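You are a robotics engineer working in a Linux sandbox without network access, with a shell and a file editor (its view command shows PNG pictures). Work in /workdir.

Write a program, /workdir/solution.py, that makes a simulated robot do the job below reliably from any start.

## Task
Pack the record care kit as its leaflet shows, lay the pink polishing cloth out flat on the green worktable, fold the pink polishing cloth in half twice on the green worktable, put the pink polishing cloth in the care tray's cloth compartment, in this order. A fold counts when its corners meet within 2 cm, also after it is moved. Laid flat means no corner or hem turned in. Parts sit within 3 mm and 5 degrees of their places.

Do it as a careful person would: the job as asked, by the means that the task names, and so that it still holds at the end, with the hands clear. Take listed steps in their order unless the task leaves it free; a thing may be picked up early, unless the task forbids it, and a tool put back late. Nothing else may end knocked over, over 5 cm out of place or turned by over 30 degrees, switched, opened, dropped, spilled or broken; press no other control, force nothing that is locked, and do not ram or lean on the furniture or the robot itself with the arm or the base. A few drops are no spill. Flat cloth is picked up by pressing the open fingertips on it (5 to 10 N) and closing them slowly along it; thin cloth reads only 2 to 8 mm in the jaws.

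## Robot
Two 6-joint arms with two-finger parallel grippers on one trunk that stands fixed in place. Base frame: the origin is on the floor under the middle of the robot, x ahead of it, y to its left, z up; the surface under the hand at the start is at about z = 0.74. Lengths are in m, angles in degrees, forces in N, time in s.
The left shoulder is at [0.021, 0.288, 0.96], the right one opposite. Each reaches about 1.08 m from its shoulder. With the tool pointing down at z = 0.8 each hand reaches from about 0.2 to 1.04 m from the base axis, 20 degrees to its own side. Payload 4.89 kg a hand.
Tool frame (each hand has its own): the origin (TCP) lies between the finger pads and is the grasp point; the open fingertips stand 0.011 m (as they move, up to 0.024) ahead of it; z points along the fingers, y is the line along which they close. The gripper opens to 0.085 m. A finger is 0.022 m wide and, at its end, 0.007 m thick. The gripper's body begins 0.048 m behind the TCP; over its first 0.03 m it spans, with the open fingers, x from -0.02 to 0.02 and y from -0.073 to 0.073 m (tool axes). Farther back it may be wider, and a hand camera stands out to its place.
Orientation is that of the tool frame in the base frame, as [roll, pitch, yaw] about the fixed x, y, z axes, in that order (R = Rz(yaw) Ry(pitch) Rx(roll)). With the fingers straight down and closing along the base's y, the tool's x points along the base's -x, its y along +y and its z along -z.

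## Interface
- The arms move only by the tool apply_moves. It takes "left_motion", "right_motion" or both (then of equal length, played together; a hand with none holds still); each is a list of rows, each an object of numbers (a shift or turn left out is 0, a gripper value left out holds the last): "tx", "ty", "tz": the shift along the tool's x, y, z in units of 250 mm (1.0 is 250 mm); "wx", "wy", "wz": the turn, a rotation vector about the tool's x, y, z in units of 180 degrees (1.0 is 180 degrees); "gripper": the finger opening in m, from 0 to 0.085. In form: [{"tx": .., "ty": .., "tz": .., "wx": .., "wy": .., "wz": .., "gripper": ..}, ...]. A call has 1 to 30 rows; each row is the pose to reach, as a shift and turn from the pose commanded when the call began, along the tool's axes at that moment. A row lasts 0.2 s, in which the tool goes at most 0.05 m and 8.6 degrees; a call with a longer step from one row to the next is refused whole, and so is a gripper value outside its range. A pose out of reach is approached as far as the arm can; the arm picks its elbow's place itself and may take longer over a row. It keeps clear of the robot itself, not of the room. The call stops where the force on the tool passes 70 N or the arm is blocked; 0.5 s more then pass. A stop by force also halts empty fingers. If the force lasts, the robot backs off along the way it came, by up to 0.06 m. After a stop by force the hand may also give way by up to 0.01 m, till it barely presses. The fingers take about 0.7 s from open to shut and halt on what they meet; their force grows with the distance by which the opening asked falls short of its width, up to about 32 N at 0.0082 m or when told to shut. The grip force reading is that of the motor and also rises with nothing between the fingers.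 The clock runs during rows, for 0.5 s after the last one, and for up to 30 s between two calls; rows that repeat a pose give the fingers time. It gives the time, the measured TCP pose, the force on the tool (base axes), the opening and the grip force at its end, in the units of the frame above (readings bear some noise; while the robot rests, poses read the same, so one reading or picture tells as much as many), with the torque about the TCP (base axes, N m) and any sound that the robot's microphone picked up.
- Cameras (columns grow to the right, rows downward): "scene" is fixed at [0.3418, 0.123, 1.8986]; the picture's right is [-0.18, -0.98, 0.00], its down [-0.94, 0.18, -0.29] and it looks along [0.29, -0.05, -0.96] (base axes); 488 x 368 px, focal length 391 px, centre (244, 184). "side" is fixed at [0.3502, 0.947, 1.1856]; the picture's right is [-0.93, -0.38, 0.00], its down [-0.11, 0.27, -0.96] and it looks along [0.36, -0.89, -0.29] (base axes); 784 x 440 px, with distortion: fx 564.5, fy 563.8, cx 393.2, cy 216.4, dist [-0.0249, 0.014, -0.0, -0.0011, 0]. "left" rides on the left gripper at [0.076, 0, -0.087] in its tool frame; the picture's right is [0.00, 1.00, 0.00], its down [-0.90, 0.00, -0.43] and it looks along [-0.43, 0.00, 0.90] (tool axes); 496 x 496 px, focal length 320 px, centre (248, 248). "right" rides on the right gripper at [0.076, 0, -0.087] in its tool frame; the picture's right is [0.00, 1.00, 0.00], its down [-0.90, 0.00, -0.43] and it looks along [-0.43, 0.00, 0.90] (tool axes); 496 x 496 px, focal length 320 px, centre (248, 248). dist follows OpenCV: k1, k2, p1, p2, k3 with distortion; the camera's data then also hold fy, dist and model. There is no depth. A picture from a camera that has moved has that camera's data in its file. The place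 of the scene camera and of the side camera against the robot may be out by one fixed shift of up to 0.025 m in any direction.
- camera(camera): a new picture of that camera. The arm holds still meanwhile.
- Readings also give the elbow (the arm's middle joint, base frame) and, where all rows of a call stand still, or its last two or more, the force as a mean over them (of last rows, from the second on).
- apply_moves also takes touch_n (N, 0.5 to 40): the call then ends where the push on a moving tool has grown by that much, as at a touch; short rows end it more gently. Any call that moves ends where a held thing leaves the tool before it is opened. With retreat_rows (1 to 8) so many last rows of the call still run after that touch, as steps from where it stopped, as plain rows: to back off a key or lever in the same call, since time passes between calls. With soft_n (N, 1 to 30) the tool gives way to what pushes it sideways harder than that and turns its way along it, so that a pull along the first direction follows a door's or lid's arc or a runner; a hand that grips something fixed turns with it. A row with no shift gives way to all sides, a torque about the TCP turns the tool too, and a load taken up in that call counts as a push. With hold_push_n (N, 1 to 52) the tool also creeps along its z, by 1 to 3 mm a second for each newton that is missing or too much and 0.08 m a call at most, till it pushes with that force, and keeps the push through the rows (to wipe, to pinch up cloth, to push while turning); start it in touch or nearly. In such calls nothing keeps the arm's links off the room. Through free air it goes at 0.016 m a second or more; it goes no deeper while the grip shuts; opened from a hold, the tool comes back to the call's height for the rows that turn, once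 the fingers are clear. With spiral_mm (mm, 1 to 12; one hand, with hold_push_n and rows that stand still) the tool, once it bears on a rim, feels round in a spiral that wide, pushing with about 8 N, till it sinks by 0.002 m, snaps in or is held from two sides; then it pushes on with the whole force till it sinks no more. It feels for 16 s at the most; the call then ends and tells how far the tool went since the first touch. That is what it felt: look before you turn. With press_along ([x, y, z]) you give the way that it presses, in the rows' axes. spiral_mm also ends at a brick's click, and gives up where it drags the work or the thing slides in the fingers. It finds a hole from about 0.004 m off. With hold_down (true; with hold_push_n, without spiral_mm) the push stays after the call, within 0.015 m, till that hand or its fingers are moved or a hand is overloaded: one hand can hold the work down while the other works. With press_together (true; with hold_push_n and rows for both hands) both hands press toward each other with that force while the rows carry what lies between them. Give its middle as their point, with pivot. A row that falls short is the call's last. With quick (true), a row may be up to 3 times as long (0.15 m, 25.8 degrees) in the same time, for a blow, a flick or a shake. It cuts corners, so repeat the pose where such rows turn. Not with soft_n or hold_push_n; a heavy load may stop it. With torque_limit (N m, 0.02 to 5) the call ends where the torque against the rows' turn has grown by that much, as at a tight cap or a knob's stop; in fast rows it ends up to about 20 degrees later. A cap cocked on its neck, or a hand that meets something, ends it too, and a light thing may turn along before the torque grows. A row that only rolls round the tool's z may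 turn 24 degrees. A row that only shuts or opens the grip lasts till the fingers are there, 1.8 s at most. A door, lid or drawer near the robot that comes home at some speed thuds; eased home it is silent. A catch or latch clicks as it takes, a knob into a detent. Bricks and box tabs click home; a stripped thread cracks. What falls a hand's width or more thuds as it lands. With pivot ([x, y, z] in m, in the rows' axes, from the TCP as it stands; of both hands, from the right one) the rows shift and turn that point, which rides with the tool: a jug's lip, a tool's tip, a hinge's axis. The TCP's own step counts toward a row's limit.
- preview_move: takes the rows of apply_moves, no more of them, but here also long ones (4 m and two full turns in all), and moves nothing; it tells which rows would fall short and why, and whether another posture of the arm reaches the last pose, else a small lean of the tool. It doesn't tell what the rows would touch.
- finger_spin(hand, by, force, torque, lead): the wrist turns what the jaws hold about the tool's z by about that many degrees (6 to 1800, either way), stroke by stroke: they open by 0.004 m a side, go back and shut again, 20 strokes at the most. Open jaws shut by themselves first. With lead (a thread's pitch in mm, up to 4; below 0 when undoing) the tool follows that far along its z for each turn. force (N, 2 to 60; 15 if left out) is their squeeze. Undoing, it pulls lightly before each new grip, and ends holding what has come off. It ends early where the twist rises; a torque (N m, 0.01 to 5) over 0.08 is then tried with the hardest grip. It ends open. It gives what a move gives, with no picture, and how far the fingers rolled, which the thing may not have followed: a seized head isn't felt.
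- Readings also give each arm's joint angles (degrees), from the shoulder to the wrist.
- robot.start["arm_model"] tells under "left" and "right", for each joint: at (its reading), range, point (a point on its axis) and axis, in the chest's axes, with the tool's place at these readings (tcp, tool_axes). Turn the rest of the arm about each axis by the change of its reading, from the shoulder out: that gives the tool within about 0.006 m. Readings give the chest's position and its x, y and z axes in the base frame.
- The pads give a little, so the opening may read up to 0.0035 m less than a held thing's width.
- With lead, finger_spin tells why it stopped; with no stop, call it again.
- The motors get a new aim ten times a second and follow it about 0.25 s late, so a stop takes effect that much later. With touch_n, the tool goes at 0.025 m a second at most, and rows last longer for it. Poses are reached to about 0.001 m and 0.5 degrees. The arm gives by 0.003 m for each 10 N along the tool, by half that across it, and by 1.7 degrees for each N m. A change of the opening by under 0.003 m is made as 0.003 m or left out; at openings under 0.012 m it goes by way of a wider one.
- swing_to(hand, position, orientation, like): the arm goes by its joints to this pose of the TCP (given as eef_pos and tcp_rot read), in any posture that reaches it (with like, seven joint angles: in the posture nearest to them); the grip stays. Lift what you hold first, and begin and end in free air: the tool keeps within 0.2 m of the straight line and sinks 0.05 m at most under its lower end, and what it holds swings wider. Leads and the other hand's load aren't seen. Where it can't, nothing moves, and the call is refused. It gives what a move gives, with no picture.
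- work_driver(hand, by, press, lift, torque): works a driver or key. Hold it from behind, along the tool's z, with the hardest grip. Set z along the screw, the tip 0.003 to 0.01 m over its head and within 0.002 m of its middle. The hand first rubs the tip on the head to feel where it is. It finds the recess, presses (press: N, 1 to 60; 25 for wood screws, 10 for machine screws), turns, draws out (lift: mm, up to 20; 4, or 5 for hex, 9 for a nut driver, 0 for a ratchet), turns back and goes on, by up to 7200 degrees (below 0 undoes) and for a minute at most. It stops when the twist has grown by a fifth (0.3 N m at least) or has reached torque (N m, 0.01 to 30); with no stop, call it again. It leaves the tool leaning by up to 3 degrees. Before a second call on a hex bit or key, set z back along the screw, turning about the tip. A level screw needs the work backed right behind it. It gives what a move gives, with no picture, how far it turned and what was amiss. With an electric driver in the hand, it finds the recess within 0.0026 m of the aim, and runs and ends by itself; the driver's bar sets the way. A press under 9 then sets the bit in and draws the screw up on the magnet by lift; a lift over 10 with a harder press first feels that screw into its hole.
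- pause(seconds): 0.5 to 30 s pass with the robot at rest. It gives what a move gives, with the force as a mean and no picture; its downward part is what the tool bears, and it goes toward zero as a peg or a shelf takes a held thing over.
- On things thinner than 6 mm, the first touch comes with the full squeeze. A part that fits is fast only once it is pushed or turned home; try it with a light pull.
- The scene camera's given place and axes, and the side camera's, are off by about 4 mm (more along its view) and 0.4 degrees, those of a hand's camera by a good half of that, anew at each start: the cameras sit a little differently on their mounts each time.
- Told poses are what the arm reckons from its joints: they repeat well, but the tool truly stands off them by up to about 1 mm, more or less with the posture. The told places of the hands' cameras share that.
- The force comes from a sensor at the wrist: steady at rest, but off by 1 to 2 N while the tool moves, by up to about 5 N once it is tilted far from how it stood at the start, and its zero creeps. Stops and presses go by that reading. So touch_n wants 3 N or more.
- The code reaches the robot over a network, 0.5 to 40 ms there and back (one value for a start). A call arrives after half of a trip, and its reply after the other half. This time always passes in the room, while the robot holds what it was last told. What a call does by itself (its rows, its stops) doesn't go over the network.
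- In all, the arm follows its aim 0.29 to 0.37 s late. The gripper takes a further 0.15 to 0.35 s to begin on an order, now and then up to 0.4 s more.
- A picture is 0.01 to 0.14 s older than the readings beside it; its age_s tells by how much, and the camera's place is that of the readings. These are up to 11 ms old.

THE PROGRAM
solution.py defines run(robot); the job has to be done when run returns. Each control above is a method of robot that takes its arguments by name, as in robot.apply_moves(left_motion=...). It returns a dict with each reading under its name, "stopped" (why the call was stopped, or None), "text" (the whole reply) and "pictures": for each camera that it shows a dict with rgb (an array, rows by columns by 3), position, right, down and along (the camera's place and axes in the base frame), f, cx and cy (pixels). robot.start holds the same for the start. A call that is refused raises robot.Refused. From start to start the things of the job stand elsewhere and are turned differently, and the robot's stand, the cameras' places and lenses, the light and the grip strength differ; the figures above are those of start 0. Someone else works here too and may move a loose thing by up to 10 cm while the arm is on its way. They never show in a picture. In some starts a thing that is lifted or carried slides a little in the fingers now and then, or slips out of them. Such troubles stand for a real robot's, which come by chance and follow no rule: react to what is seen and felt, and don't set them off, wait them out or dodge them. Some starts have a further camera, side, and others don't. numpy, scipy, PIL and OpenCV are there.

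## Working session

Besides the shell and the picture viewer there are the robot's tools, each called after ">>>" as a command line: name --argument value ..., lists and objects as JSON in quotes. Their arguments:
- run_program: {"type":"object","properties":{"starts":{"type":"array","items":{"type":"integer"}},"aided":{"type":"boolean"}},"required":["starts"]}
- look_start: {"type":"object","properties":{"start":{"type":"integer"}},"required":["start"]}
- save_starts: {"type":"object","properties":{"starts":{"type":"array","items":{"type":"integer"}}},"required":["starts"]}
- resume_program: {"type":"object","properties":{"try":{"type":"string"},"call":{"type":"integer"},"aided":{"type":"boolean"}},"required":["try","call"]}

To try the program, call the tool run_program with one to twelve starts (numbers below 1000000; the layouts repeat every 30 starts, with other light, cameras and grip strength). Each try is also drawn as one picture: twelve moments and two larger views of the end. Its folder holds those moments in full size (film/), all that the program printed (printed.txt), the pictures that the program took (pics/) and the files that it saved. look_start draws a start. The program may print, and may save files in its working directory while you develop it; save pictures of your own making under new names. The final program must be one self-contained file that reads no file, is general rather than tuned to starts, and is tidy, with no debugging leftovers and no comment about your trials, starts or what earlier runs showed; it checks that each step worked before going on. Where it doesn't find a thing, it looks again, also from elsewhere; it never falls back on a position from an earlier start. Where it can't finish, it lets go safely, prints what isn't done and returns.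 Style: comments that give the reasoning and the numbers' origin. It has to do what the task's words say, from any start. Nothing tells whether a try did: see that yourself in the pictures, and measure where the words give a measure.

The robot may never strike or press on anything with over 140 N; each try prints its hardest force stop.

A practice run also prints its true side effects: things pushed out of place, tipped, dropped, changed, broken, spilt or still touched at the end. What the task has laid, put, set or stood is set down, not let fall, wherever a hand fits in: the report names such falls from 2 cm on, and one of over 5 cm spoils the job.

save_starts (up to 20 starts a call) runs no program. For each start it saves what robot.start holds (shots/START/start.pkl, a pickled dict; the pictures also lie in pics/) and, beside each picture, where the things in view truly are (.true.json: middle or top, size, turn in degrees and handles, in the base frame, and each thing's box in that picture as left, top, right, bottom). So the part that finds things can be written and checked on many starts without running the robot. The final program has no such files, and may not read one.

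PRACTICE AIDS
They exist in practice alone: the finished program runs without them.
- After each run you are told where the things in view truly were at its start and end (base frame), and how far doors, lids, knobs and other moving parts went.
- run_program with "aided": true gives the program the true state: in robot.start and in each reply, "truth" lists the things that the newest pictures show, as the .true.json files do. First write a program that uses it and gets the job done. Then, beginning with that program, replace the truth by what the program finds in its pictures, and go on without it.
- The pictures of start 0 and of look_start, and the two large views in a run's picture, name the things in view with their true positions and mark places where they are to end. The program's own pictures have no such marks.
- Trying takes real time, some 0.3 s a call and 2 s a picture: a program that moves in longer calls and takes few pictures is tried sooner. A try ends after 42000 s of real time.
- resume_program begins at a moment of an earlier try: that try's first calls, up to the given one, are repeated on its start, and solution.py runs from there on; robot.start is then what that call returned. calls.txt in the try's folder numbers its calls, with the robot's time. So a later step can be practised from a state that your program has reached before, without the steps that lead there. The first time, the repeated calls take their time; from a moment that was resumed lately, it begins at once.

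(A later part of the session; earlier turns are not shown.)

```bash
cd /workdir; for s in 960 977 982 970; do echo "=== $s"; grep -E '^CLOTH see|OUT|> (smooth|spread|pull|fold_once)|pic v.*right|GRIP' runs/071_start$s/log.txt | cut -c1-200 | awk '/CLOTH see/{f=1} f' | grep -v "^.*pic v" | head -70; done; sed -n 1,30p runs/071_start960/log.txt | cut -c1-200
```

```text
=== 960
CLOTH see 811,410,1 788,335,1 833,230,1 701,235,32 open 0.26 top 53 d 78 114 136 209 x 181 136
  OUT sides [ 44. 202.  85. 208.] span [130. 219.] area 0.239  True 835,232:0.68*2 695,248:0.40*3 809,410:0.29*0 755,191:0.23- 847,384:0.20-
> pull ([0.695 0.248],[-0.976  0.218],107.2,0.4001,0.61)
CLOTH see 575,299,1 624,269,1 630,94,1 462,86,17 open 0.46 top 40 d 57 175 169 242 x 212 245
  OUT sides [112. 251. 172. 187.] span [171. 250.] area 0.447  True 630,93:0.76*2 644,275:0.71- 540,321:0.66- 457,84:0.56*3 604,147:0.07-
> spread {left,right},{left,right},[-1. -0.]
  GRIP l:0/25 r:3/35 233 [-1. -0.]
CLOTH see 489,323,1 611,305,1 607,65,1 409,85,1 open 0.73 top 25 d 123 240 199 251 x 284 299
  OUT sides [180. 257. 195. 240.] span [199. 268.] area 0.737  True 413,79:0.80*3 606,65:0.70*2 446,332:0.52- 606,322:0.30- 625,299:0.29-
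> spread {left,right},{left,right},[1. 0.]
  GRIP l:1/10 r:2/12 232 [1. 0.]
CLOTH see 544,363,1 751,318,1 758,89,1 507,109,1 open 0.94 top 16 d 212 229 252 257 x 348 321
  OUT sides [211. 256. 249. 247.] span [251. 264.] area 0.932  True 543,362:0.67*0 507,110:0.62*3 757,86:0.46*2 749,335:0.33- 765,316:0.12*1
> smooth [1. 0.]
CLOTH see 551,352,1 782,318,1 789,84,1 534,97,1 open 1.0 top 10 d 233 234 255 256 x 358 332
  OUT sides [233. 254. 253. 252.] span [259. 263.] area 0.988  True 550,351:0.75*0 533,97:0.66*3 788,82:0.55*2 779,336:0.35- 796,315:0.12*1
> spread {left,right},{left,right},[-1. -0.]
  GRIP l:0/9 r:3/1 233 [-1. -0.]
CLOTH see 438,329,1 661,323,1 695,85,1 444,77,4 open 0.97 top 18 d 223 240 251 252 x 354 328
  OUT sides [256. 224. 252. 250.] span [250. 263.] area 0.948  True 437,330:0.76*0 694,83:0.63*2 445,77:0.49*3 657,340:0.33- 675,321:0.18*1
> smooth [-1. -0.]
CLOTH see 410,331,1 645,315,1 668,78,1 414,75,1 open 0.99 top 8 d 236 238 254 256 x 361 333
  OUT sides [255. 235. 255. 252.] span [259. 266.] area 0.991  True 411,329:0.79*0 668,75:0.61*2 415,74:0.53*3 640,332:0.35- 658,313:0.18*1
> spread {left,right},{left,right},[1. 0.]
  GRIP l:1/19 r:2/10 233 [1. 0.]
CLOTH see 541,365,1 744,333,1 745,88,2 506,110,1 open 0.88 top 31 d 206 245 240 257 x 344 326
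  OUT sides [219. 255. 237. 249.] span [239. 261.] area 0.865  True 758,330:0.78*1 542,365:0.77*0 742,85:0.60*2 507,109:0.57*3
> smooth [1. 0.]
CLOTH see 547,352,1 752,327,6 793,94,1 538,95,1 open 0.93 top 21 d 207 237 255 257 x 356 316
  OUT sides [224. 256. 252. 246.] span [257. 265.] area 0.921  True 547,351:0.78*0 539,94:0.59*3 792,91:0.51*2 772,338:0.46- 795,152:0.16-
> spread {left,right},{left,right},[-1. -0.]
  GRIP l:0/7 r:3/7 233 [-1. -0.]
CLOTH see 447,329,4 677,330,1 683,75,1 448,81,1 open 0.91 top 21 d 230 255 235 248 x 347 338
  OUT sides [255. 230. 249. 235.] span [241. 260.] area 0.908  True 447,75:0.68*3 683,72:0.53*2 444,327:0.46*0 677,331:0.40*1
> smooth [-1. -0.]
CLOTH see 423,336,1 671,325,1 664,71,1 412,81,1 open 1.0 top 11 d 248 254 252 255 x 358 356
  OUT sides [247. 254. 251. 254.] span [258. 259.] area 0.995 FLAT True 423,336:0.62*0 663,68:0.57*2 670,326:0.46*1 413,79:0.44*3
> fold_once 
  GRIP l:1/100 r:3/106 233 [ 0.2588 -0.9659]
CLOTH see 688,292,16 683,268,14 441,225,3 442,228,3 open 0.51 top 21 d 25 246 3 255 x 256 245
  OUT sides [128. 261. 129. 260.] span [134. 263.] area 0.511  True 695,295:0.72*0 724,171:0.65- 441,226:0.64*2 472,102:0.48-
CLOTH see 597,266,9 600,251,17 601,263,2 589,265,1 open 0.27 top 22 d 17 19 12 11 x 9 24
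  OUT sides [125. 132. 129. 132.] span [133. 136.] area 0.262  True 470,236:0.65- 506,111:0.56- 633,145:0.47- 598,266:0.42*0
CLOTH see 596,-34,17 629,-14,33 619,-10,17 618,-16,16 open 0.29 top 34 d 42 19 6 28 x 33 20
  OUT sides [123. 152. 116. 126.] span [142. 152.] area 0.288  True 743,-139:0.61- 617,-149:0.20- 747,-18:0.17- 597,-39:0.02*0 623,-9:0.01*2
CLOTH see 596,-34,17 629,-14,33 619,-10,17 618,-16,16 open 0.29 top 34 d 42 19 6 28 x 33 20
  OUT sides [128. 159. 122. 131.] span [149. 159.] area 0.317  True 748,-140:0.50- 618,-151:0.11- 752,-14:0.08- 594,-36:0.02*0 620,-6:0.01*2
> pull ([ 0.748 -0.14 ],[ 0.742 -0.67 ],96.42,0.4986,0.244)
> pull ([ 0.618 -0.151],[-0.491 -0.871],107.8,0.1126,0.116)
> pull ([ 0.752 -0.014],[0.838 0.545],113.4,0.07502,0.37)
> pull ([ 0.594 -0.036],[-0.895  0.446],107.9,0.01663,0.551)
> pull ([ 0.62  -0.006],[-0.662  0.749],124.1,0.006433,0.509)
> pull ([ 0.598 -0.075],[-1. -0.],180,0,0)
CLOTH see 448,115,9 473,155,1 513,131,2 591,164,1 open 0.24 top 40 d 48 47 85 151 x 67 118
  OUT sides [137. 128. 112. 102.] span [153. 153.] area 0.232  True 624,177:0.64- 447,110:0.52*0 491,226:0.26- 470,189:0.11- 559,102:0.06-
> pull ([0.624 0.177],[0.991 0.132],82.29,0.6391,0.412)
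CLOTH see 585,220,4 595,170,5 566,194,1 521,107,1 open 0.24 top 41 d 51 38 98 130 x 32 97
  OUT sides [ 74. 137. 118. 138.] span [129. 152.] area 0.231  True 584,223:0.71*0 455,100:0.59- 512,226:0.29- 596,178:0.19*1 575,85:0.16-
> spread {left,right},{left,right},[-1. -0.]
  GRIP l:0/7 r:3/84 156 [-1. -0.]
CLOTH see 452,287,7 585,142,28 555,164,3 548,136,4 open 0.3 top 50 d 198 45 29 179 x 160 45
  OUT sides [209. 168. 108.  95.] span [202. 222.] area 0.289  True 445,284:0.49*0 529,51:0.22- 578,126:0.18- 578,161:0.18- 532,209:0.18-
> pull ([0.578 0.126],[ 0.9   -0.436],105.7,0.1843,0.383)
CLOTH see 636,180,1 480,87,29 485,130,5 547,183,1 open 0.32 top 51 d 184 49 82 89 x 159 120
  OUT sides [121. 120. 155. 199.] span [186. 207.] area 0.305  True 464,78:0.71- 636,180:0.58*0 582,289:0.19- 480,239:0.12- 560,138:0.10-
> pull ([0.636 0.18 ],[ 0.889 -0.458],66.23,0.5829,0.506)
CLOTH see 465,108,11 539,237,1 723,243,2 572,201,1 open 0.43 top 34 d 149 184 157 142 x 291 49
  OUT sides [ 44. 290.  52. 311.] span [190. 324.] area 0.420  True 465,101:0.62*0 749,261:0.31- 757,221:0.16- 541,236:0.11*1 522,207:0.03-
> spread {left,right},{left,right},[-1. -0.]
  GRIP l:1/9 r:0/18 120 [-1. -0.]
=== 977
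CLOTH see 565,453,1 573,364,1 639,249,1 477,326,1 open 0.33 top 63 d 89 133 179 155 x 217 103
  OUT sides [195. 169. 128. 112.] span [189. 227.] area 0.323  True 641,247:0.70*2 461,315:0.36- 566,453:0.33*0 615,438:0.23- 477,343:0.17-
> pull ([0.461 0.315],[-0.999 -0.054],114.9,0.3609,0.222)
CLOTH see 477,293,3 502,247,1 607,196,1 460,51,1 open 0.36 top 40 d 52 117 206 243 x 162 200
  OUT sides [168. 238. 133. 102.] span [157. 250.] area 0.333  True 610,196:0.75*2 453,44:0.71*3 520,292:0.43- 465,284:0.21*0
> spread {left,right},{left,right},[1. 0.]
  GRIP l:2/31 r:3/1 202 [1. 0.]
CLOTH see 496,30,2 527,283,1 765,266,9 744,37,1 open 0.93 top 17 d 255 239 230 248 x 358 328
  OUT sides [241. 253. 254. 233.] span [260. 263.] area 0.917  True 527,283:0.81*1 497,31:0.80*0 768,266:0.66*2 749,35:0.63*3
> smooth [1. 0.]
CLOTH see 519,30,1 544,281,1 795,266,6 760,42,1 open 0.98 top 12 d 252 251 227 241 x 363 322
  OUT sides [253. 251. 250. 240.] span [264. 269.] area 0.976  True 520,30:0.73*0 797,267:0.71*2 545,281:0.67*1 773,33:0.09- 741,15:0.07-
> spread {left,right},{left,right},[-1. -0.]
  GRIP l:1/18 r:0/3 232 [-1. -0.]
CLOTH see 446,24,1 434,272,3 680,282,5 682,29,1 open 0.92 top 18 d 248 246 253 236 x 348 347
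  OUT sides [252. 244. 254. 239.] span [245. 257.] area 0.922  True 681,282:0.69*2 437,274:0.61*1 444,24:0.52*0 683,32:0.49*3
> smooth [-1. -0.]
CLOTH see 422,34,1 396,275,1 650,283,5 646,31,1 open 0.94 top 15 d 242 254 252 224 x 338 349
  OUT sides [251. 254. 241. 239.] span [254. 256.] area 0.925  True 407,36:0.71- 651,284:0.71*2 396,277:0.64*1 647,35:0.51*3
> spread {left,right},{left,right},[-1. -0.]
  GRIP l:1/7 r:0/4 223 [-1. -0.]
CLOTH see 455,20,1 438,259,1 681,256,6 659,2,1 open 0.86 top 19 d 240 243 255 205 x 327 339
  OUT sides [241. 245. 218. 254.] span [242. 257.] area 0.862  True 683,257:0.72*2 444,21:0.64*0 440,266:0.58*1 661,6:0.56*3 485,16:0.06-
> smooth [-1. -0.]
CLOTH see 421,19,1 429,269,1 652,264,7 643,11,1 open 0.93 top 12 d 250 223 253 222 x 337 335
  OUT sides [238. 252. 236. 252.] span [243. 257.] area 0.921  True 653,264:0.71*2 414,270:0.71- 406,17:0.58- 643,15:0.49*3
> spread {left,right},{left,right},[1. 0.]
  GRIP l:2/7 r:3/1 232 [1. 0.]
CLOTH see 501,5,1 494,261,1 747,264,7 750,23,1 open 0.96 top 14 d 256 253 241 250 x 357 350
  OUT sides [239. 252. 256. 252.] span [258. 259.] area 0.961  True 504,6:0.73*0 495,261:0.63*1 746,260:0.56*2 754,27:0.39*3
> smooth [1. 0.]
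CLOTH see 527,7,1 519,260,1 774,267,5 780,16,1 open 0.99 top 11 d 253 255 251 253 x 359 357
  OUT sides [250. 255. 254. 251.] span [257. 259.] area 0.993 FLAT True 521,260:0.83*1 531,6:0.73*0 775,265:0.69*2 784,19:0.33*3
> fold_once 
  GRIP l:1/112 r:0/104 235 [ 0.2588 -0.9659]
CLOTH see 444,166,10 688,239,4 688,238,2 466,163,10 open 0.51 top 17 d 255 2 234 22 x 255 235
  OUT sides [128. 260. 124. 257.] span [130. 262.] area 0.503  True 472,48:0.79- 690,240:0.73*1 720,116:0.68- 436,165:0.60*0
CLOTH see 591,207,4 599,207,9 606,207,6 590,186,3 open 0.27 top 15 d 9 8 27 21 x 15 24
  OUT sides [126. 134. 131. 129.] span [130. 135.] area 0.259  True 631,84:0.72- 506,54:0.62- 605,210:0.61*2 474,181:0.49-
CLOTH see 475,-63,21 490,-60,33 487,-51,35 490,-64,17 open 0.26 top 35 d 19 10 22 16 x 22 16
  OUT sides [131. 136. 133. 123.] span [140. 140.] area 0.273  True 592,-195:0.53- 465,-183:0.43- 614,-73:0.02- 486,-48:0.02*2
=== 982
CLOTH see 706,468,1 747,395,1 857,341,1 686,316,1 open 0.32 top 61 d 84 123 173 153 x 197 100
  OUT sides [200. 176. 143.  85.] span [202. 208.] area 0.302  True 859,340:0.67*2 681,301:0.44- 709,475:0.40*0 756,486:0.25- 681,333:0.15-
> pull ([0.681 0.301],[-0.87  -0.494],124,0.4356,0.001)
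CLOTH see 503,348,1 635,268,1 680,79,1 480,114,1 open 0.71 top 40 d 154 194 203 235 x 322 218
  OUT sides [156. 251. 212. 232.] span [220. 268.] area 0.704  True 504,349:0.82*0 471,103:0.61*3 681,79:0.56*2 653,312:0.47- 472,163:0.05-
> spread {left,right},{left,right},[1. 0.]
CLOTH see 450,201,10 471,97,2 607,216,8 577,186,8 open 0.41 top 48 d 106 181 42 128 x 158 139
  OUT sides [125. 167. 144. 222.] span [159. 233.] area 0.419  True 610,217:0.55*2 447,56:0.42- 446,202:0.40*0 668,106:0.28- 425,124:0.15-
> pull ([0.61  0.217],[0.338 0.941],96.24,0.55,0.679)
CLOTH see 773,268,1 610,245,2 473,115,13 576,251,1 open 0.51 top 31 d 165 189 171 198 x 337 35
  OUT sides [105. 288.  90. 262.] span [270. 337.] area 0.507  True 472,114:0.74*2 783,260:0.56*0 560,256:0.16- 503,198:0.13- 592,282:0.08-
> spread {left,right},{left,right},[-1. -0.]
  GRIP l:3/25 r:2/14 210 [-1. -0.]
CLOTH see 676,353,1 677,97,1 430,103,6 434,320,3 open 0.93 top 19 d 256 247 217 244 x 351 330
  OUT sides [247. 225. 247. 256.] span [258. 259.] area 0.937  True 677,353:0.80*0 430,97:0.78*2 678,96:0.43*1 428,324:0.38*3
> smooth [-1. -0.]
CLOTH see 655,346,1 647,91,1 397,99,7 402,330,1 open 0.98 top 16 d 255 250 231 254 x 357 342
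  OUT sides [257. 234. 251. 255.] span [258. 264.] area 0.980  True 657,346:0.72*0 396,95:0.71*2 648,89:0.43*1 399,331:0.35*3
> spread {left,right},{left,right},[1. 0.]
  GRIP l:0/12 r:1/18 215 [1. 0.]
CLOTH see 756,321,1 766,85,4 532,58,11 507,303,1 open 0.91 top 20 d 236 236 246 250 x 346 339
  OUT sides [234. 248. 249. 237.] span [254. 255.] area 0.894  True 757,321:0.73*0 533,53:0.67*2 507,304:0.52*3 768,85:0.38*1
> smooth [1. 0.]
CLOTH see 775,333,1 794,83,1 545,62,10 522,304,1 open 0.98 top 13 d 251 250 243 255 x 356 350
  OUT sides [250. 253. 245. 251.] span [254. 259.] area 0.970 FLAT True 777,333:0.85*0 545,59:0.68*2 522,307:0.62*3 795,84:0.50*1
> fold_once 
  GRIP l:3/106 r:2/110 231 [ 0.2588 -0.9659]
CLOTH see 686,299,3 440,229,9 443,233,10 668,288,3 open 0.51 top 19 d 256 5 232 21 x 252 236
  OUT sides [128. 257. 126. 254.] span [132. 258.] area 0.501  True 437,233:0.75*1 686,299:0.70*0 720,176:0.67- 473,111:0.52-
CLOTH see 602,271,8 606,264,1 593,267,1 585,263,5 open 0.27 top 21 d 11 13 10 19 x 12 21
  OUT sides [127. 133. 130. 128.] span [131. 133.] area 0.256  True 604,271:0.74*0 632,146:0.63- 507,115:0.56- 473,241:0.50-
CLOTH see 573,-3,25 573,-3,16 566,-16,16 579,-32,22 open 0.27 top 37 d 9 15 21 30 x 17 30
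  OUT sides [128. 139. 127. 130.] span [137. 140.] area 0.273  True 693,-143:0.67- 563,-140:0.43- 696,-12:0.27- 573,1:0.05*0
=== 970
CLOTH see 754,420,1 775,334,1 814,240,1 793,354,20 open 0.25 top 56 d 89 102 117 79 x 190 33
  OUT sides [164.  46. 206.  70.] span [115. 223.] area 0.231  True 809,238:0.65*2 745,420:0.48*0 769,194:0.34- 688,326:0.24- 787,398:0.12-
> pull ([0.688 0.326],[-0.883  0.47 ],116,0.2416,0.541)
CLOTH see 413,114,1 488,143,1 621,101,1 553,200,2 open 0.31 top 52 d 80 139 120 164 x 208 86
  OUT sides [172. 168. 102. 138.] span [185. 198.] area 0.310  True 553,200:0.75*3 473,43:0.58- 615,37:0.50- 406,111:0.40*0 620,94:0.38*2
> spread {left,right},{left,right},[1. 0.]
  GRIP l:3/14 r:2/45 147 [1. 0.]
CLOTH see 524,254,1 526,73,1 741,126,1 759,231,1 open 0.68 top 32 d 181 221 107 236 x 252 282
  OUT sides [234. 210. 242. 171.] span [210. 248.] area 0.679  True 525,253:0.78*0 751,62:0.55- 509,44:0.53- 757,231:0.47*3
> spread {left,right},{left,right},[-1. -0.]
  GRIP l:0/21 r:1/24 186 [-1. -0.]
CLOTH see 446,234,20 474,74,1 689,99,1 682,255,1 open 0.77 top 21 d 164 216 156 238 x 279 276
  OUT sides [201. 244. 198. 250.] span [207. 253.] area 0.769  True 439,237:0.81*0 681,254:0.73*3 699,53:0.52- 447,40:0.19-
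> spread {left,right},{left,right},[1. 0.]
  GRIP l:3/2 r:2/25 182 [1. 0.]
CLOTH see 519,238,17 516,71,1 745,86,1 749,237,1 open 0.74 top 29 d 168 229 151 231 x 273 286
  OUT sides [236. 207. 247. 193.] span [212. 248.] area 0.731  True 517,240:0.71*0 752,235:0.54*3 750,44:0.52- 506,35:0.48-
> spread {left,right},{left,right},[-1. -0.]
  GRIP l:1/166 r:1/20 184 [-1. -0.]
CLOTH see 520,104,21 474,70,1 681,32,1 753,127,1 open 0.53 top 37 d 61 210 119 235 x 177 285
  OUT sides [291.  31. 263. 173.] span [206. 302.] area 0.513  True 753,128:0.70*3 683,-33:0.47- 439,67:0.43- 524,111:0.07*0
> pull ([ 0.683 -0.033],[ 0.486 -0.874],96.29,0.4697,0.267)
> pull ([0.753 0.128],[0.861 0.508],80.51,0.7032,0.439)
CLOTH see 587,108,9 700,233,1 604,186,5 474,55,1 open 0.44 top 39 d 169 107 185 125 x 80 288
  OUT sides [ 67. 254.  91. 263.] span [223. 304.] area 0.435  True 477,52:0.82*3 705,262:0.56- 484,142:0.14- 524,55:0.05-
> spread {left,right},{left,right},[-1. -0.]
  GRIP l:1/12 r:3/70 233 [-1. -0.]
CLOTH see 593,137,22 457,248,1 548,39,1 504,-18,1 open 0.46 top 30 d 177 228 72 180 x 110 270
  OUT sides [193. 260.  95. 189.] span [202. 261.] area 0.457  True 439,266:0.70- 511,-18:0.70*3 548,39:0.54*2 601,147:0.52*0 413,9:0.33-
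> spread {left,right},{left,right},[1. 0.]
  GRIP l:0/26 r:3/5 213 [1. 0.]
CLOTH see 738,247,24 517,260,20 507,19,3 742,25,1 open 0.88 top 24 d 221 242 235 223 x 325 326
  OUT sides [229. 235. 247. 244.] span [250. 256.] area 0.885  True 507,18:0.66*2 751,259:0.62- 749,30:0.57*3 513,267:0.40*1
> smooth [1. 0.]
CLOTH see 772,260,20 536,258,20 530,20,4 769,19,1 open 0.95 top 20 d 236 239 239 242 x 341 334
  OUT sides [244. 248. 243. 245.] span [255. 258.] area 0.954  True 776,265:0.81*0 530,19:0.57*2 770,21:0.56*3 529,264:0.49*1
> spread {left,right},{left,right},[-1. -0.]
  GRIP l:1/8 r:2/16 217 [-1. -0.]
CLOTH see 678,256,18 435,271,2 423,31,1 641,53,1 open 0.88 top 23 d 244 240 219 207 x 340 300
  OUT sides [250. 242. 244. 215.] span [247. 261.] area 0.879  True 426,30:0.78*2 683,262:0.77*0 434,270:0.52*1 668,48:0.11-
> smooth [-1. -0.]
CLOTH see 652,262,17 405,275,2 395,28,1 647,41,1 open 0.94 top 17 d 248 247 252 222 x 348 337
  OUT sides [254. 246. 254. 238.] span [250. 258.] area 0.942  True 658,268:0.80*0 396,27:0.73*2 648,27:0.51*3 402,276:0.50*1
> spread {left,right},{left,right},[1. 0.]
  GRIP l:0/26 r:3/5 222 [1. 0.]
CLOTH see 738,251,23 508,274,4 494,21,4 742,43,1 open 0.9 top 23 d 232 253 249 209 x 336 329
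  OUT sides [240. 254. 252. 228.] span [252. 255.] area 0.903  True 494,21:0.65*2 748,259:0.56*0 507,275:0.48*1 745,32:0.39*3
> smooth [1. 0.]
CLOTH see 773,261,18 526,271,6 522,21,4 762,43,1 open 0.95 top 18 d 247 250 241 219 x 348 328
  OUT sides [255. 252. 249. 236.] span [253. 260.] area 0.954  True 779,267:0.79*0 522,19:0.54*2 523,273:0.52*1 768,29:0.22-
> spread {left,right},{left,right},[-1. -0.]
  GRIP l:1/4 r:2/10 233 [-1. -0.]
CLOTH see 693,262,16 443,262,7 447,15,2 685,44,1 open 0.91 top 21 d 250 247 240 219 x 349 326
  OUT sides [236. 254. 247. 235.] span [255. 260.] area 0.893  True 697,267:0.80*0 447,16:0.52*2 680,27:0.47- 441,260:0.36*1
> smooth [-1. -0.]
CLOTH see 659,261,18 410,263,5 416,10,1 664,46,1 open 0.93 top 18 d 249 253 251 216 x 350 334
  OUT sides [236. 254. 254. 247.] span [255. 263.] area 0.935  True 418,8:0.84*2 665,269:0.76*0 407,262:0.50*1 661,30:0.48-
> spread {left,right},{left,right},[1. 0.]
  GRIP l:0/23 r:3/6 218 [1. 0.]
CLOTH see 740,252,22 508,273,6 494,18,1 743,48,1 open 0.89 top 22 d 233 255 251 205 x 340 325
  OUT sides [241. 256. 250. 226.] span [255. 255.] area 0.890  True 496,16:0.73*2 750,259:0.69*0 507,272:0.44*1 744,35:0.43*3
> smooth [1. 0.]
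CLOTH see 771,264,18 521,269,6 521,15,1 761,45,1 open 0.96 top 18 d 250 254 242 220 x 353 328
  OUT sides [256. 255. 249. 236.] span [258. 263.] area 0.958  True 775,271:0.82*0 521,14:0.65*2 519,269:0.47*1 768,32:0.22-
> fold_once 
  GRIP l:0/108 r:3/108 227 [ 0.2588 -0.9659]
CLOTH see 685,236,1 684,237,10 439,172,20 472,170,8 open 0.51 top 25 d 9 254 35 223 x 255 222
  OUT sides [129. 263. 130. 258.] span [133. 264.] area 0.516  True 432,173:0.70*2 469,49:0.68- 719,115:0.64- 685,239:0.39*1
CLOTH see 602,208,1 595,209,13 588,213,5 586,186,3 open 0.27 top 22 d 14 11 27 27 x 15 27
  OUT sides [129. 127. 130. 132.] span [134. 135.] area 0.264  True 635,87:0.67- 473,180:0.63- 506,54:0.59- 596,209:0.59*1
 [1] apply 8 {'quick': True} real 2/2 t 2.3  ('l', [0.3991, 0.5997, 1.049], [-179.9, 0.1, -180.0], [0.0, -0.5, -0.2], 0.0852) ('r', [0.5736, -0.3403, 1.0593], [179.9, -12.1, 180.0], [-0.6, -0.6, -0.2]
 [2] apply 2 {'quick': True} real 1/3 t 3.4  ('r', [0.5737, -0.3405, 1.0593], [179.9, -12.1, 180.0], [-0.3, -1.0, -0.1], 0.0852)
 [3] pic v001 right 
 [4] apply 4 {'quick': True} real 1/5 t 4.9  ('r', [0.5733, -0.1697, 1.0583], [180.0, -12.2, 180.0], [-0.2, -0.9, 0.0], 0.0852)
 [5] pic v002 right 
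 [6] apply 4 {'quick': True} real 1/7 t 6.5  ('r', [0.5734, 0.0004, 1.059], [-180.0, -11.6, 180.0], [0.2, -0.5, -0.4], 0.0852)
 [7] pic v003 right 
 [8] apply 7 {'quick': True} real 2/10 t 9.0  ('r', [0.6681, -0.324, 0.8998], [-180.0, 0.2, 80.1], [0.6, 0.0, -0.2], 0.0852)
 [9] pic v004 right 
 [10] apply 7 {'quick': True} real 2/12 t 11.1  ('r', [0.7146, -0.2799, 0.9498], [180.0, -0.1, -174.5], [0.6, -0.6, -0.3], 0.0852)
 [11] pic v005 right 
 [12] apply 7 {'quick': True} real 2/15 t 13.2  ('r', [0.6608, -0.2468, 0.8904], [179.9, -0.1, -69.6], [0.1, -0.9, 0.1], 0.0852)
 [13] pic v006 right 
> pack record weight,1
 [14] apply 7 {'quick': True} real 4/37 t 19.4  ('r', [0.5513, -0.0615, 0.9293], [-179.9, -11.8, 179.9], [0.0, -1.0, 0.1], 0.0852)
 [15] pic v007 right pack:record weight,1
 [17] apply 6 {'quick': True} real 2/41 t 22.3  ('r', [0.4641, -0.029, 0.8129], [179.8, 0.1, 177.4], [0.4, -0.4, 0.4], 0.048)
 [18] pic v008 right pack:record weight,1
 [19] apply 1  real 1/43 t 23.6  ('r', [0.4661, -0.0303, 0.8131], [179.8, 0.1, 177.4], [-0.1, -0.9, 0.6], 0.0484)
 [20] apply 3 {'touch_n': 5} real 1/45 t 25.1  ('r', [0.4648, -0.0303, 0.793], [179.8, 0.1, 177.4], [0.0, -0.9, 0.3], 0.048)
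 [21] apply 1  real 3/47 t 27.2  ('r', [0.4648, -0.0303, 0.793], [-179.8, 0.1, 177.4], [0.1, -1.1, 1.9], 0.0316)
< pick record weight -> True
 [22] apply 14  real 4/52 t 30.7  ('r', [0.6748, -0.2663, 0.8558], [-179.9, 0.0, 179.9], [0.5, -0.1, -3.7], 0.0316)
 [23] pic v009 right pack:record weight,1
 [24] apply 4  real 2/55 t 32.4  ('r', [0.6747, -0.2652, 0.8126], [-179.9, 0.0, 179.9], [0.8, -0.4, -4.3], 0.0316)
 [25] apply 6 {'touch_n': 4} real 2/57 t 34.2  ('r', [0.6747, -0.2651, 0.799], [-179.8, 0.0, 179.9], [1.2, -0.6, -2.8], 0.0316)
 [26] apply 1  real 1/59 t 35.5  ('r', [0.6747, -0.2651, 0.799], [-179.8, 0.0, 179.9], [1.5, -0.5, 0.0], 0.0384)
 [27] apply 5  real 1/60 t 37.1  ('r', [0.6749, -0.265, 0.8898], [-179.8, 0.0, 179.9], [0.3, -0.8, -0.1], 0.0384)
 [28] pic v010 right pack:record weight,1
< insert  -> True
```

```bash
cd /workdir; ls runs/069_start* -d | head -3; d=$(ls -d runs/069_start* | head -1); ls $d $d/film | head -60; ls runs/071_start962 | grep -v '^v0'; ls runs/071_start962/film; cat runs/071_start962/film/*.true.json 2>/dev/null | head -c 1500
```

```text
runs/069_start110
runs/069_start123
runs/069_start124
runs/069_start110:
calls.txt
film
film.png
log.txt
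mount.pkl
pics
printed.txt
solution.py
v001.pkl
v002.pkl
v003.pkl
v004.pkl
v005.pkl
v006.pkl
v007.pkl
v008.pkl
v009.pkl
v010.pkl
v011.pkl
v012.pkl
v013.pkl
v014.pkl
v015.pkl
v016.pkl
v017.pkl
v018.pkl
v019.pkl
v020.pkl
v021.pkl
v022.pkl
v023.pkl
v024.pkl
v025.pkl
v026.pkl

runs/069_start110/film:
00_0s.png
01_11s.png
02_31s.png
03_44s.png
04_55s.png
05_72s.png
06_91s.png
07_112s.png
08_125s.png
09_146s.png
10_155s.png
11_155s.png
calls.txt
film
film.png
log.txt
mount.pkl
pics
printed.txt
solution.py
tray36.pkl
00_0s.png
01_20s.png
02_45s.png
03_63s.png
04_80s.png
05_96s.png
06_127s.png
07_153s.png
08_181s.png
09_208s.png
10_259s.png
11_270s.png
```

```bash
cd /workdir; cat src/00_head.py src/10_arms.py src/50_bench.py
```

```text
"""Pack the record care kit, lay the polishing cloth flat, fold it twice and stow it.

Lengths are in metres and angles in degrees; poses are 4 x 4 matrices in the base frame.
"""
import collections
import copy
import functools
import itertools

import cv2
import numpy as np
from scipy import ndimage, optimize
from scipy.spatial.transform import Rotation

HANDS = ("left", "right")
OTHER = {"left": "right", "right": "left"}
UP = np.array([0.0, 0.0, 1.0])


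class GiveUp(Exception):
    """A step cannot be finished; the message says what is left undone."""


# ------------------------------------------------------------------------------------------------
# Geometry
# ------------------------------------------------------------------------------------------------

def unit(vector):
    vector = np.asarray(vector, float)
    return vector / np.maximum(np.linalg.norm(vector, axis=-1, keepdims=True), 1e-12)


def dist(a, b):
    return np.linalg.norm(np.asarray(a) - np.asarray(b), axis=-1)


def wrap(angle, period=360.0):
    return (angle + period / 2) % period - period / 2


def bearing(vector):
    return np.degrees(np.arctan2(vector[1], vector[0]))


def toward(angle):
    """The level unit vector with that bearing, as (x, y)."""
    return np.array([np.cos(np.radians(angle)), np.sin(np.radians(angle))])


def spin(axis, angle):
    return Rotation.from_rotvec(unit(axis) * np.radians(angle)).as_matrix()


def angle_between(a, b):
    return np.degrees(np.arccos(np.clip(unit(a) @ unit(b), -1.0, 1.0)))


def swing(a, b):
    """The smallest rotation that takes direction a to direction b."""
    axis = np.cross(a, b)
    return spin(axis if np.linalg.norm(axis) > 1e-9 else [1, 0, 0], angle_between(a, b))


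def pose(position, rotation=np.eye(3)):
    result = np.eye(4)
    result[:3, :3], result[:3, 3] = rotation, position
    return result


def shifted(frame, shift):
    return pose(frame[:3, 3] + shift, frame[:3, :3])


def at_height(frame, z):
    return pose([*frame[:2, 3], z], frame[:3, :3])


def apply(frame, points):
    return np.asarray(points) @ frame[:3, :3].T + frame[:3, 3]


def inverse(frame):
    return pose(-frame[:3, :3].T @ frame[:3, 3], frame[:3, :3].T)


def nudged(frame, change):
    """The frame shifted by change[:3] and turned about its own origin by the vector change[3:]."""
    return pose(frame[:3, 3] + change[:3], Rotation.from_rotvec(change[3:]).as_matrix() @ frame[:3, :3])


def turn_between(a, b):
    return np.degrees(Rotation.from_matrix(a[:3, :3].T @ b[:3, :3]).magnitude())


# ------------------------------------------------------------------------------------------------
# Arms
# ------------------------------------------------------------------------------------------------

DOWN = np.diag([-1.0, 1.0, -1.0])   # fingers down, closing along y, camera on the robot's side
WIDE_OPEN = 0.085
# Lengths read off arm_model. The wrist lies beside the plane of upper arm and forearm.
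SHOULDER_Z, ARM_LENGTH, WRIST_OFFSET, WRIST_LINK, WRIST_TO_TCP = 0.96, 0.425 + 0.392, 0.133, 0.100, 0.242
WRIST_RANGE = 168.0                 # the last joint has +-175 degrees
FULL_STRETCH = 0.98                 # beyond this the elbow is so straight that moves fall short


def tool(position, yaw=0.0, lean=(0.0, 0.0)):
    """Fingers down, turned by yaw; lean is a level vector (degrees long) that the body tips toward."""
    return pose(position, spin([-lean[1], lean[0], 0], np.hypot(*lean)) @ spin(UP, yaw) @ DOWN)


def fingertip(opening):
    """How far the fingertips stand ahead of the TCP: 11 mm open, 24 mm shut, on a 57 mm link's arc."""
    link = 0.05715
    return 0.024 - link * (0.9957 - np.sqrt(1 - ((opening / 2 - 0.0053) / link) ** 2))


class Arms:
    """Moves the hands through base-frame poses. Rows count from the last commanded pose, so that is kept."""

    def __init__(self, robot):
        self.robot = robot
        self.reply = robot.start
        self.axis = {hand: np.array(robot.start["arm_model"][hand]["point"][0][:2]) for hand in HANDS}
        self.aim = {hand: self.pose(hand) for hand in HANDS}

    def pose(self, hand):
        rotation = Rotation.from_euler("xyz", self.reply[hand + "_tcp_rot"], degrees=True)
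        return pose(self.reply[hand + "_eef_pos"], rotation.as_matrix())

    def gap(self, hand):
        return self.reply[hand + "_finger_gap"]

    def force(self, hand):
        return np.array(self.reply[hand + "_ft_force"])

    def slack_yaw(self, hand, position):
        """The yaw at which the wrist's last joint is in the middle of its range there."""
        reach = np.asarray(position)[:2] - self.axis[hand]
        beside = np.degrees(np.arcsin(min(WRIST_OFFSET / np.linalg.norm(reach), 0.9)))
        return bearing(reach) + (beside if hand == "left" else -beside)

    def stretch(self, hand, frame):
        """The share of their joint length that upper arm and forearm have to span for this tool pose."""
        wrist = apply(frame, [0, 0, -WRIST_TO_TCP])
        radius = np.sqrt(max(dist(wrist[:2], self.axis[hand]) ** 2 - WRIST_OFFSET ** 2, 0))
        # The link before the wrist lies in the arm's plane, square to the tool.
        link = WRIST_LINK * unit([-frame[2, 2], frame[:2, 2] @ toward(self.slack_yaw(hand, wrist))])
        return dist([radius, wrist[2] - SHOULDER_Z], link) / ARM_LENGTH

    def split(self, hand, frame):
        """A tool pose's lean (a rotation vector) and its yaw, unwrapped into the wrist's range."""
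        lean = swing(UP, -frame[:3, 2])
        middle = self.slack_yaw(hand, frame[:3, 3])
        yaw = bearing(-(lean.T @ frame[:3, 0]))
        return Rotation.from_matrix(lean).as_rotvec(), middle + wrap(yaw - middle)

    def wrist_allows(self, hand, frame):
        return abs(self.split(hand, frame)[1] - self.slack_yaw(hand, frame[:3, 3])) < WRIST_RANGE

    def rows_needed(self, hand, start, goal, step, turn):
        (lean_a, yaw_a), (lean_b, yaw_b) = self.split(hand, start), self.split(hand, goal)
        sweep = np.degrees(dist(lean_a, lean_b)), abs(yaw_b - yaw_a)
        angle = np.hypot(*sweep) + 0.4 * min(sweep)
        return max(1, int(np.ceil(max(dist(start[:3, 3], goal[:3, 3]) / step, angle / turn))))

    def line(self, hand, start, goal, count):
        """Poses on the straight way to the goal; the yaw goes round the way that the wrist can."""
        (lean_a, yaw_a), (lean_b, yaw_b) = self.split(hand, start), self.split(hand, goal)
        return [pose(start[:3, 3] + s * (goal[:3, 3] - start[:3, 3]),
                     Rotation.from_rotvec(lean_a + s * (lean_b - lean_a)).as_matrix()
                     @ spin(UP, yaw_a + s * (yaw_b - yaw_a)) @ DOWN)
                for s in np.arange(1, count + 1) / count]

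    def route(self, goals, step=0.048, turn=8.2):
        """For each hand, poses through its list of goals; both hands reach each goal together."""
        goals = {hand: way if isinstance(way, list) else [way] for hand, way in goals.items()}
        tracks = {hand: [self.aim[hand]] for hand in goals}
        for leg in zip(*goals.values()):
            count = max(self.rows_needed(hand, tracks[hand][-1], goal, step, turn)
                        for hand, goal in zip(goals, leg))
            for hand, goal in zip(goals, leg):
                tracks[hand] += self.line(hand, tracks[hand][-1], goal, count)
        return {hand: track[1:] for hand, track in tracks.items()}

    def rows(self, hand, track, openings=None):
        rows = []
        for index, frame in enumerate(track):
            change = inverse(self.aim[hand]) @ frame
            values = [*change[:3, 3] / 0.25, *Rotation.from_matrix(change[:3, :3]).as_rotvec() / np.pi]
            rows.append(dict(zip(("tx", "ty", "tz", "wx", "wy", "wz"), map(float, values))))
            if openings is not None and openings[index] is not None:
                rows[-1]["gripper"] = float(np.clip(openings[index], 0.0, WIDE_OPEN))
        return rows

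    def play(self, tracks, grip=None, sprung=False, **options):
        """Run the tracks, a pose a row, and tell whether they were run to their end.

        grip gives a hand's opening: one value for all rows, or a list with one for each.
        With sprung the hands are meant to bear on something, and stay short of their poses.
        """
        count = len(next(iter(tracks.values())))
        openings = {hand: value if isinstance(value, list) else [value] * count
                    for hand, value in (grip or {}).items()}
        for first in range(0, count, 30):
            chunk = slice(first, first + 30)
            motions = {hand + "_motion": self.rows(hand, track[chunk], openings.get(hand, [None] * count)[chunk])
                       for hand, track in tracks.items()}
            self.reply = self.robot.apply_moves(**motions, **options)
            goals = {hand: track[chunk][-1] for hand, track in tracks.items()}
            if sprung and not self.reply["stopped"]:
                self.aim.update(goals)
                continue
            # A row that falls short ends the call without notice, so the poses are compared.
            arrived = not self.reply["stopped"] and all(
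                dist(self.pose(hand)[:3, 3], goal[:3, 3]) < 0.006 and turn_between(self.pose(hand), goal) < 3
                for hand, goal in goals.items())
            # The commanded pose is never told. Readings scatter round it by 0.5 mm, so after a plain
            # move it is put halfway between goal and reading, and errors die away instead of adding up.
            for hand, goal in goals.items():
                plain = arrived and "hold_push_n" not in options
                self.aim[hand] = self.line(hand, goal, self.pose(hand), 2)[0] if plain else self.pose(hand)
            if not arrived:
                return False
        return True

    def move(self, grip=None, step=0.048, turn=8.2, settle=0, options=None, **goals):
        """Straight moves through the given poses (left=..., right=...), then `settle` rows at rest."""
        tracks = {hand: track + track[-1:] * settle for hand, track in self.route(goals, step, turn).items()}
        return self.play(tracks, grip, **(options or {}))

    def travel(self, grip=None, **goals):
        """A brisk move through free air, with a row at rest so that a picture can follow."""
        return self.move(grip, step=0.075, turn=20.0, settle=1, options={"quick": True}, **goals)

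    def set_grip(self, **openings):
        return self.play({hand: [self.aim[hand]] for hand in openings}, openings)

    def can_reach(self, **goals):
        """Whether the hands would get through these poses, by the robot's own preview."""
        tracks = self.route(goals, step=0.25, turn=60.0)
        reply = self.robot.preview_move(**{hand + "_motion": self.rows(hand, track)
                                           for hand, track in tracks.items()})
        return not any("fall short" in key for key in reply)


# ------------------------------------------------------------------------------------------------
# What is known of the bench
# ------------------------------------------------------------------------------------------------

SAFE_Z = 0.89                       # the TCP's height at which shut fingers pass over the tall bottle
PARKED = {"left": tool([0.40, 0.60, 1.05]), "right": tool([0.42, -0.45, 1.05])}
TRAY_MET = 0.35                     # a true fit meets about 0.7 of the tray's borders, a false one under 0.2


def overlook(point, height, yaw=0.0, lean=12.0):
    """A tool pose whose camera is that high over the table and has the point clear of the fingers."""
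    frame = tool(np.zeros(3), yaw, lean * toward(yaw))
    eye = np.array([*(np.asarray(point)[:2] - 0.03 * height * toward(yaw)), TABLE_Z + height])
    return shifted(frame, eye - apply(frame, CAMERA_IN_TOOL[:3, 3]))


@functools.lru_cache(maxsize=None)
def hand_points(opening):
    """Points over the gripper, its camera and the wrist, for clearance checks; the first 60 are on a fingertip."""
    weights = np.array([np.prod(np.where(list(itertools.product((0, 1), repeat=3)), mix, 1 - np.array(mix)), 1)
                        for mix in itertools.product((0, 0.33, 0.67, 1), (0, 0.25, 0.5, 0.75, 1), (0, 0.5, 1))])
    camera = [(x, y, z) for z in (-0.072, -0.125) for x in (0.04, 0.10) for y in (-0.028, 0.028)]
    wrist = [(x, y, z) for z in (-0.16, -0.30) for x in (-0.06, 0.06) for y in (-0.06, 0.06)]
    return np.vstack([weights @ block for block in [*hand_blocks(opening), np.array(camera), np.array(wrist)]])


class Bench:
    """The tray and the parts as last seen, and the cameras that see them."""

    def __init__(self, robot):
        self.robot = robot
        self.arms = Arms(robot)
        self.mount = {hand: np.eye(4) for hand in HANDS}
        self.gains = {}
        self.tray = None
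        self.loose = {}             # part -> frame
        self.packed = []
        self.wide_views = []

    def look(self, hand):
        picture = self.robot.camera(camera=hand)["pictures"][hand]
        if hand not in self.gains:      # each camera's first view is a wide one
            view = View(picture, opening=self.arms.gap(hand))
            self.gains[hand] = white_balance(view.smooth[view.clear > 0])
        return View(picture, self.mount[hand], self.arms.gap(hand), self.gains[hand])

    def view_from(self, hand, frame):
        """Go there over the top of everything, and take a picture."""
        here = self.arms.aim[hand]
        way = [at_height(here, SAFE_Z)] if here[2, 3] < SAFE_Z - 0.005 else []
        self.arms.travel(**{hand: way + [frame]})
        return self.look(hand)

    def places(self):
        return {**self.loose, **{part: self.tray @ part.pocket for part in self.packed}}

    def clearance(self, points, but=None):
        """The least distance of these points from the parts and the tray."""
        local = apply(inverse(self.tray), points)
        foam, cloth = (outside(size, local - [x, 0, 0]) for x, size in (FOAM_BAY, CLOTH_BAY))
        walls = np.maximum(outside(TRAY_SIZE, local), -np.minimum(foam, cloth))
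        least = min(block_distance(across, local[:, 2] - top).min()
                    for across, top in ((walls, TRAY_TOP), (foam, FOAM_TOP), (cloth, POCKET_FLOOR)))
        for part, frame in self.places().items():
            near = points[dist(points, part.middle(frame)) < np.hypot(part.radius, part.height / 2) + 0.03]
            if part is not but and len(near):
                least = min(least, part.distance(apply(inverse(frame), near)).min())
        return least

    def without_parts(self, view, extra=()):
        """A copy of the view in which the known parts block the sight."""
        other = copy.copy(view)
        other.clear = view.clear.copy()
        for part, frame in [*self.places().items(), *extra]:
            other.hide(apply(frame, part.edge))
        return other

    def track_tray(self, views, held=()):
        """Bring the tray's place up to date, searching if it has been moved; False if it isn't to be seen."""
        def fit_from(frame):
            self.tray = frame
            return refine_tray(frame, [self.without_parts(view, held) for view in views], self.packed)[::2]

        before = self.tray
        fits = [] if before is None else [fit_from(before)]
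        if not fits or fits[0][1] < 1.5 * TRAY_MET:
            fits.append(fit_from(search_tray(views, self.packed, before)))
        frame, met = max(fits, key=lambda fit: fit[1])
        # In deep shade few borders are met; then it does if the search comes out at the old place.
        seen = met > TRAY_MET or (before is not None and dist(fits[1][0][:3, 3], before[:3, 3]) < 0.003)
        self.tray = frame if seen else before
        return seen

    def calibrate(self, hand, far_views):
        """A hand camera sits some millimetres off its told place, more than the pockets' 1 mm of play.

        Seen from three sides, the tray gives its own place and the camera's seat together.
        """
        for _ in range(3):
            middle = apply(self.tray, [FOAM_BAY[0], 0, 0])[:2]
            slack = self.arms.slack_yaw(hand, middle)
            views = [self.view_from(hand, tool([*(middle + 0.04 * toward(slack + yaw)), z], slack + yaw))
                     for yaw, z in ((-100, 0.90), (5, 0.95), (110, 0.89))]
            frame, mount, met = refine_tray(self.tray, views + far_views, self.packed, mount=self.mount[hand])
            if min(refine_tray(frame, [view], self.packed, reaches=(2,))[2] for view in views) > TRAY_MET:
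                self.tray, self.mount[hand] = frame, mount
                return
            # The views disagree, so the tray was moved meanwhile.
            for view in views + far_views:
                view.frame = view.told @ self.mount[hand]
            far_views = [self.view_from(hand, overlook(middle, 0.42))]
            self.track_tray(far_views)
        raise GiveUp("the tray could not be measured")

    def overview(self, round_number=0):
        """Views of the right half of the table from high up; each further round stands elsewhere."""
        offset = 0.07 * toward(137 * round_number) * (round_number > 0)
        middle = np.array([0.53, -0.20]) if self.tray is None else self.tray[:2, 3] - [0.08, 0]
        spots = [middle + offset + [0, y] for y in (-0.14, 0.03, 0.20, 0.37)[:3 + (round_number > 0)]]
        spots.sort(key=lambda spot: spot[1] * np.sign(middle[1] - self.arms.aim["right"][1, 3] + 1e-6))
        self.wide_views = [self.view_from("right", overlook(spot, 0.42)) for spot in spots]
        return self.wide_views

    def take_stock(self):
        """Find the tray, calibrate the right camera on it and find the parts."""
        self.arms.travel(grip={hand: WIDE_OPEN for hand in HANDS}, left=PARKED["left"],
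                         right=overlook([0.53, -0.34], 0.42))
        for round_number in range(4):
            views = self.overview(round_number)
            if self.track_tray(views):
                self.calibrate("right", views)
                self.loose = search_parts(KIT, views, self.tray, {})
                return
        raise GiveUp("the tray was not found")

    def recheck(self, views):
        """Drop what these views should show and don't, and look in them for what is missing."""
        for part, frame in list(self.loose.items()):
            shown = [view for view in views if view.sees(view.project(apply(frame, part.edge))).mean() > 0.8]
            if shown:
                score, frame = slide(part, [frame], shown, square_of_shifts(0.004, 0.001))[0]
                if likeness(part, frame, shown)[0] < DOUBTFUL:
                    del self.loose[part]
        missing = [part for part in KIT if part not in self.places()]
        if missing:
            self.loose.update(search_parts(missing, views, self.tray, self.places()))

    def is_seated(self, part, views):
        """Whether the views show the part down in its pocket; one on the rim stands 10 mm higher."""
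        home = self.tray @ part.pocket
        frame = refine(part.seated, home, views, (0, 1) if part.round else (0, 1, 5), (4, 3, 2))
        return (dist(frame[:3, 3], home[:3, 3]) < 0.0025 and turn_between(frame, home) < 4
                and likeness(part.seated, frame, views)[0] > DOUBTFUL)

    def hunt(self, part):
        """Search the table and the tray for a lost part, from new places each time."""
        for round_number in range(4):
            views = self.overview(round_number)
            self.track_tray(views)
            self.recheck(views)
            if part not in self.loose:
                self.loose.update(search_parts([part], views, self.tray, self.places(), on_tray=True))
            if part in self.loose:
                return
        raise GiveUp(f"the {part.name} was not found")
```

```bash
cd /workdir; grep -E '^CLOTH|PINCH|GRIP|^> (smooth|spread|pull|fold_once)' runs/071_start960/log.txt | cut -c1-150 | sed -n 1,50p; cd dev; SPAN=0.34 python tv.py 4 071_start960:25,28,32,36 071_start977:24,28,32,36
```

```text
CLOTH see 811,410,1 788,335,1 833,230,1 701,235,32 open 0.26 top 53 d 78 114 136 209 x 181 136
> pull ([0.695 0.248],[-0.976  0.218],107.2,0.4001,0.61)
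  PINCH l 708,245 g60 lean0 -> 4.0;
CLOTH letgo 575,298,1 624,269,1 628,93,1 470,104,32 open 0.41 top 41 d 57 176 161 223 x 212 228
CLOTH see 575,299,1 624,269,1 630,94,1 462,86,17 open 0.46 top 40 d 57 175 169 242 x 212 245
> spread {left,right},{left,right},[-1. -0.]
  PINCH l 546,309 g60 lean0 -> 2.4; r 467,95 g60 lean0 -> 2.0;
CLOTH hanging 800,308,278 790,307,126 783,67,123 772,80,319 open 0.19 top 326 d 152 240 197 233 x 287 298
  GRIP l:0/25 r:3/35 233 [-1. -0.]
CLOTH letgo 489,324,1 611,305,1 607,65,1 438,90,35 open 0.71 top 35 d 123 240 174 242 x 285 278
CLOTH see 489,323,1 611,305,1 607,65,1 409,85,1 open 0.73 top 25 d 123 240 199 251 x 284 299
> spread {left,right},{left,right},[1. 0.]
  PINCH l 601,311 g60 lean0 -> 2.8; r 598,74 g60 lean0 -> 1.6;
CLOTH hanging 425,346,82 405,310,286 404,92,286 422,101,63 open 0.17 top 302 d 208 218 224 246 x 326 306
  GRIP l:1/10 r:2/12 232 [1. 0.]
CLOTH letgo 544,363,1 750,313,1 752,90,2 507,109,1 open 0.92 top 17 d 212 223 246 257 x 343 317
CLOTH see 544,363,1 751,318,1 758,89,1 507,109,1 open 0.94 top 16 d 212 229 252 257 x 348 321
> smooth [1. 0.]
CLOTH see 551,352,1 782,318,1 789,84,1 534,97,1 open 1.0 top 10 d 233 234 255 256 x 358 332
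> spread {left,right},{left,right},[-1. -0.]
  PINCH l 558,341 g60 lean0 -> 2.4; r 544,106 g60 lean0 -> 2.0;
CLOTH hanging 771,323,287 805,334,98 783,97,54 777,83,286 open 0.16 top 300 d 192 242 232 240 x 325 315
  GRIP l:0/9 r:3/1 233 [-1. -0.]
CLOTH letgo 438,329,1 661,323,1 695,85,1 444,77,4 open 0.97 top 18 d 223 240 251 252 x 354 328
CLOTH see 438,329,1 661,323,1 695,85,1 444,77,4 open 0.97 top 18 d 223 240 251 252 x 354 328
> smooth [-1. -0.]
CLOTH see 410,331,1 645,315,1 668,78,1 414,75,1 open 0.99 top 8 d 236 238 254 256 x 361 333
> spread {left,right},{left,right},[1. 0.]
  PINCH l 636,321 g60 lean0 -> 9.6; r 659,84 g60 lean0 -> 1.6;
CLOTH hanging 450,334,80 415,319,303 405,90,286 418,91,65 open 0.16 top 313 d 226 230 221 246 x 322 330
  GRIP l:1/19 r:2/10 233 [1. 0.]
CLOTH letgo 541,365,1 739,329,1 744,90,2 506,110,1 open 0.87 top 29 d 201 239 239 257 x 342 320
CLOTH see 541,365,1 744,333,1 745,88,2 506,110,1 open 0.88 top 31 d 206 245 240 257 x 344 326
> smooth [1. 0.]
CLOTH see 547,352,1 752,327,6 793,94,1 538,95,1 open 0.93 top 21 d 207 237 255 257 x 356 316
> spread {left,right},{left,right},[-1. -0.]
  PINCH l 556,341 g60 lean0 -> 2.8; r 548,103 g60 lean0 -> 1.6;
CLOTH hanging 773,322,285 791,322,88 779,76,73 781,87,290 open 0.16 top 305 d 198 247 217 235 x 325 310
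  GRIP l:0/7 r:3/7 233 [-1. -0.]
CLOTH letgo 447,329,4 677,330,1 683,75,1 448,81,1 open 0.91 top 21 d 230 255 235 248 x 347 338
CLOTH see 447,329,4 677,330,1 683,75,1 448,81,1 open 0.91 top 21 d 230 255 235 248 x 347 338
> smooth [-1. -0.]
CLOTH see 423,336,1 671,325,1 664,71,1 412,81,1 open 1.0 top 11 d 248 254 252 255 x 358 356
> fold_once 
  PINCH l 547,319 g46 lean0 -> 2.8; r 539,86 g46 lean0 -> 2.8;
CLOTH hanging 667,384,29 656,383,36 418,310,23 421,313,29 open 0.17 top 147 d 13 249 7 256 x 260 245
  GRIP l:1/100 r:3/106 233 [ 0.2588 -0.9659]
CLOTH letgo 689,292,16 684,268,14 441,225,3 442,228,3 open 0.5 top 20 d 25 247 3 255 x 257 246
CLOTH see 688,292,16 683,268,14 441,225,3 442,228,3 open 0.51 top 21 d 25 246 3 255 x 256 245
CLOTH taken 688,279,16 681,256,14 450,208,3 450,211,3 open 0.47 top 28 d 24 236 3 248 x 249 236
```

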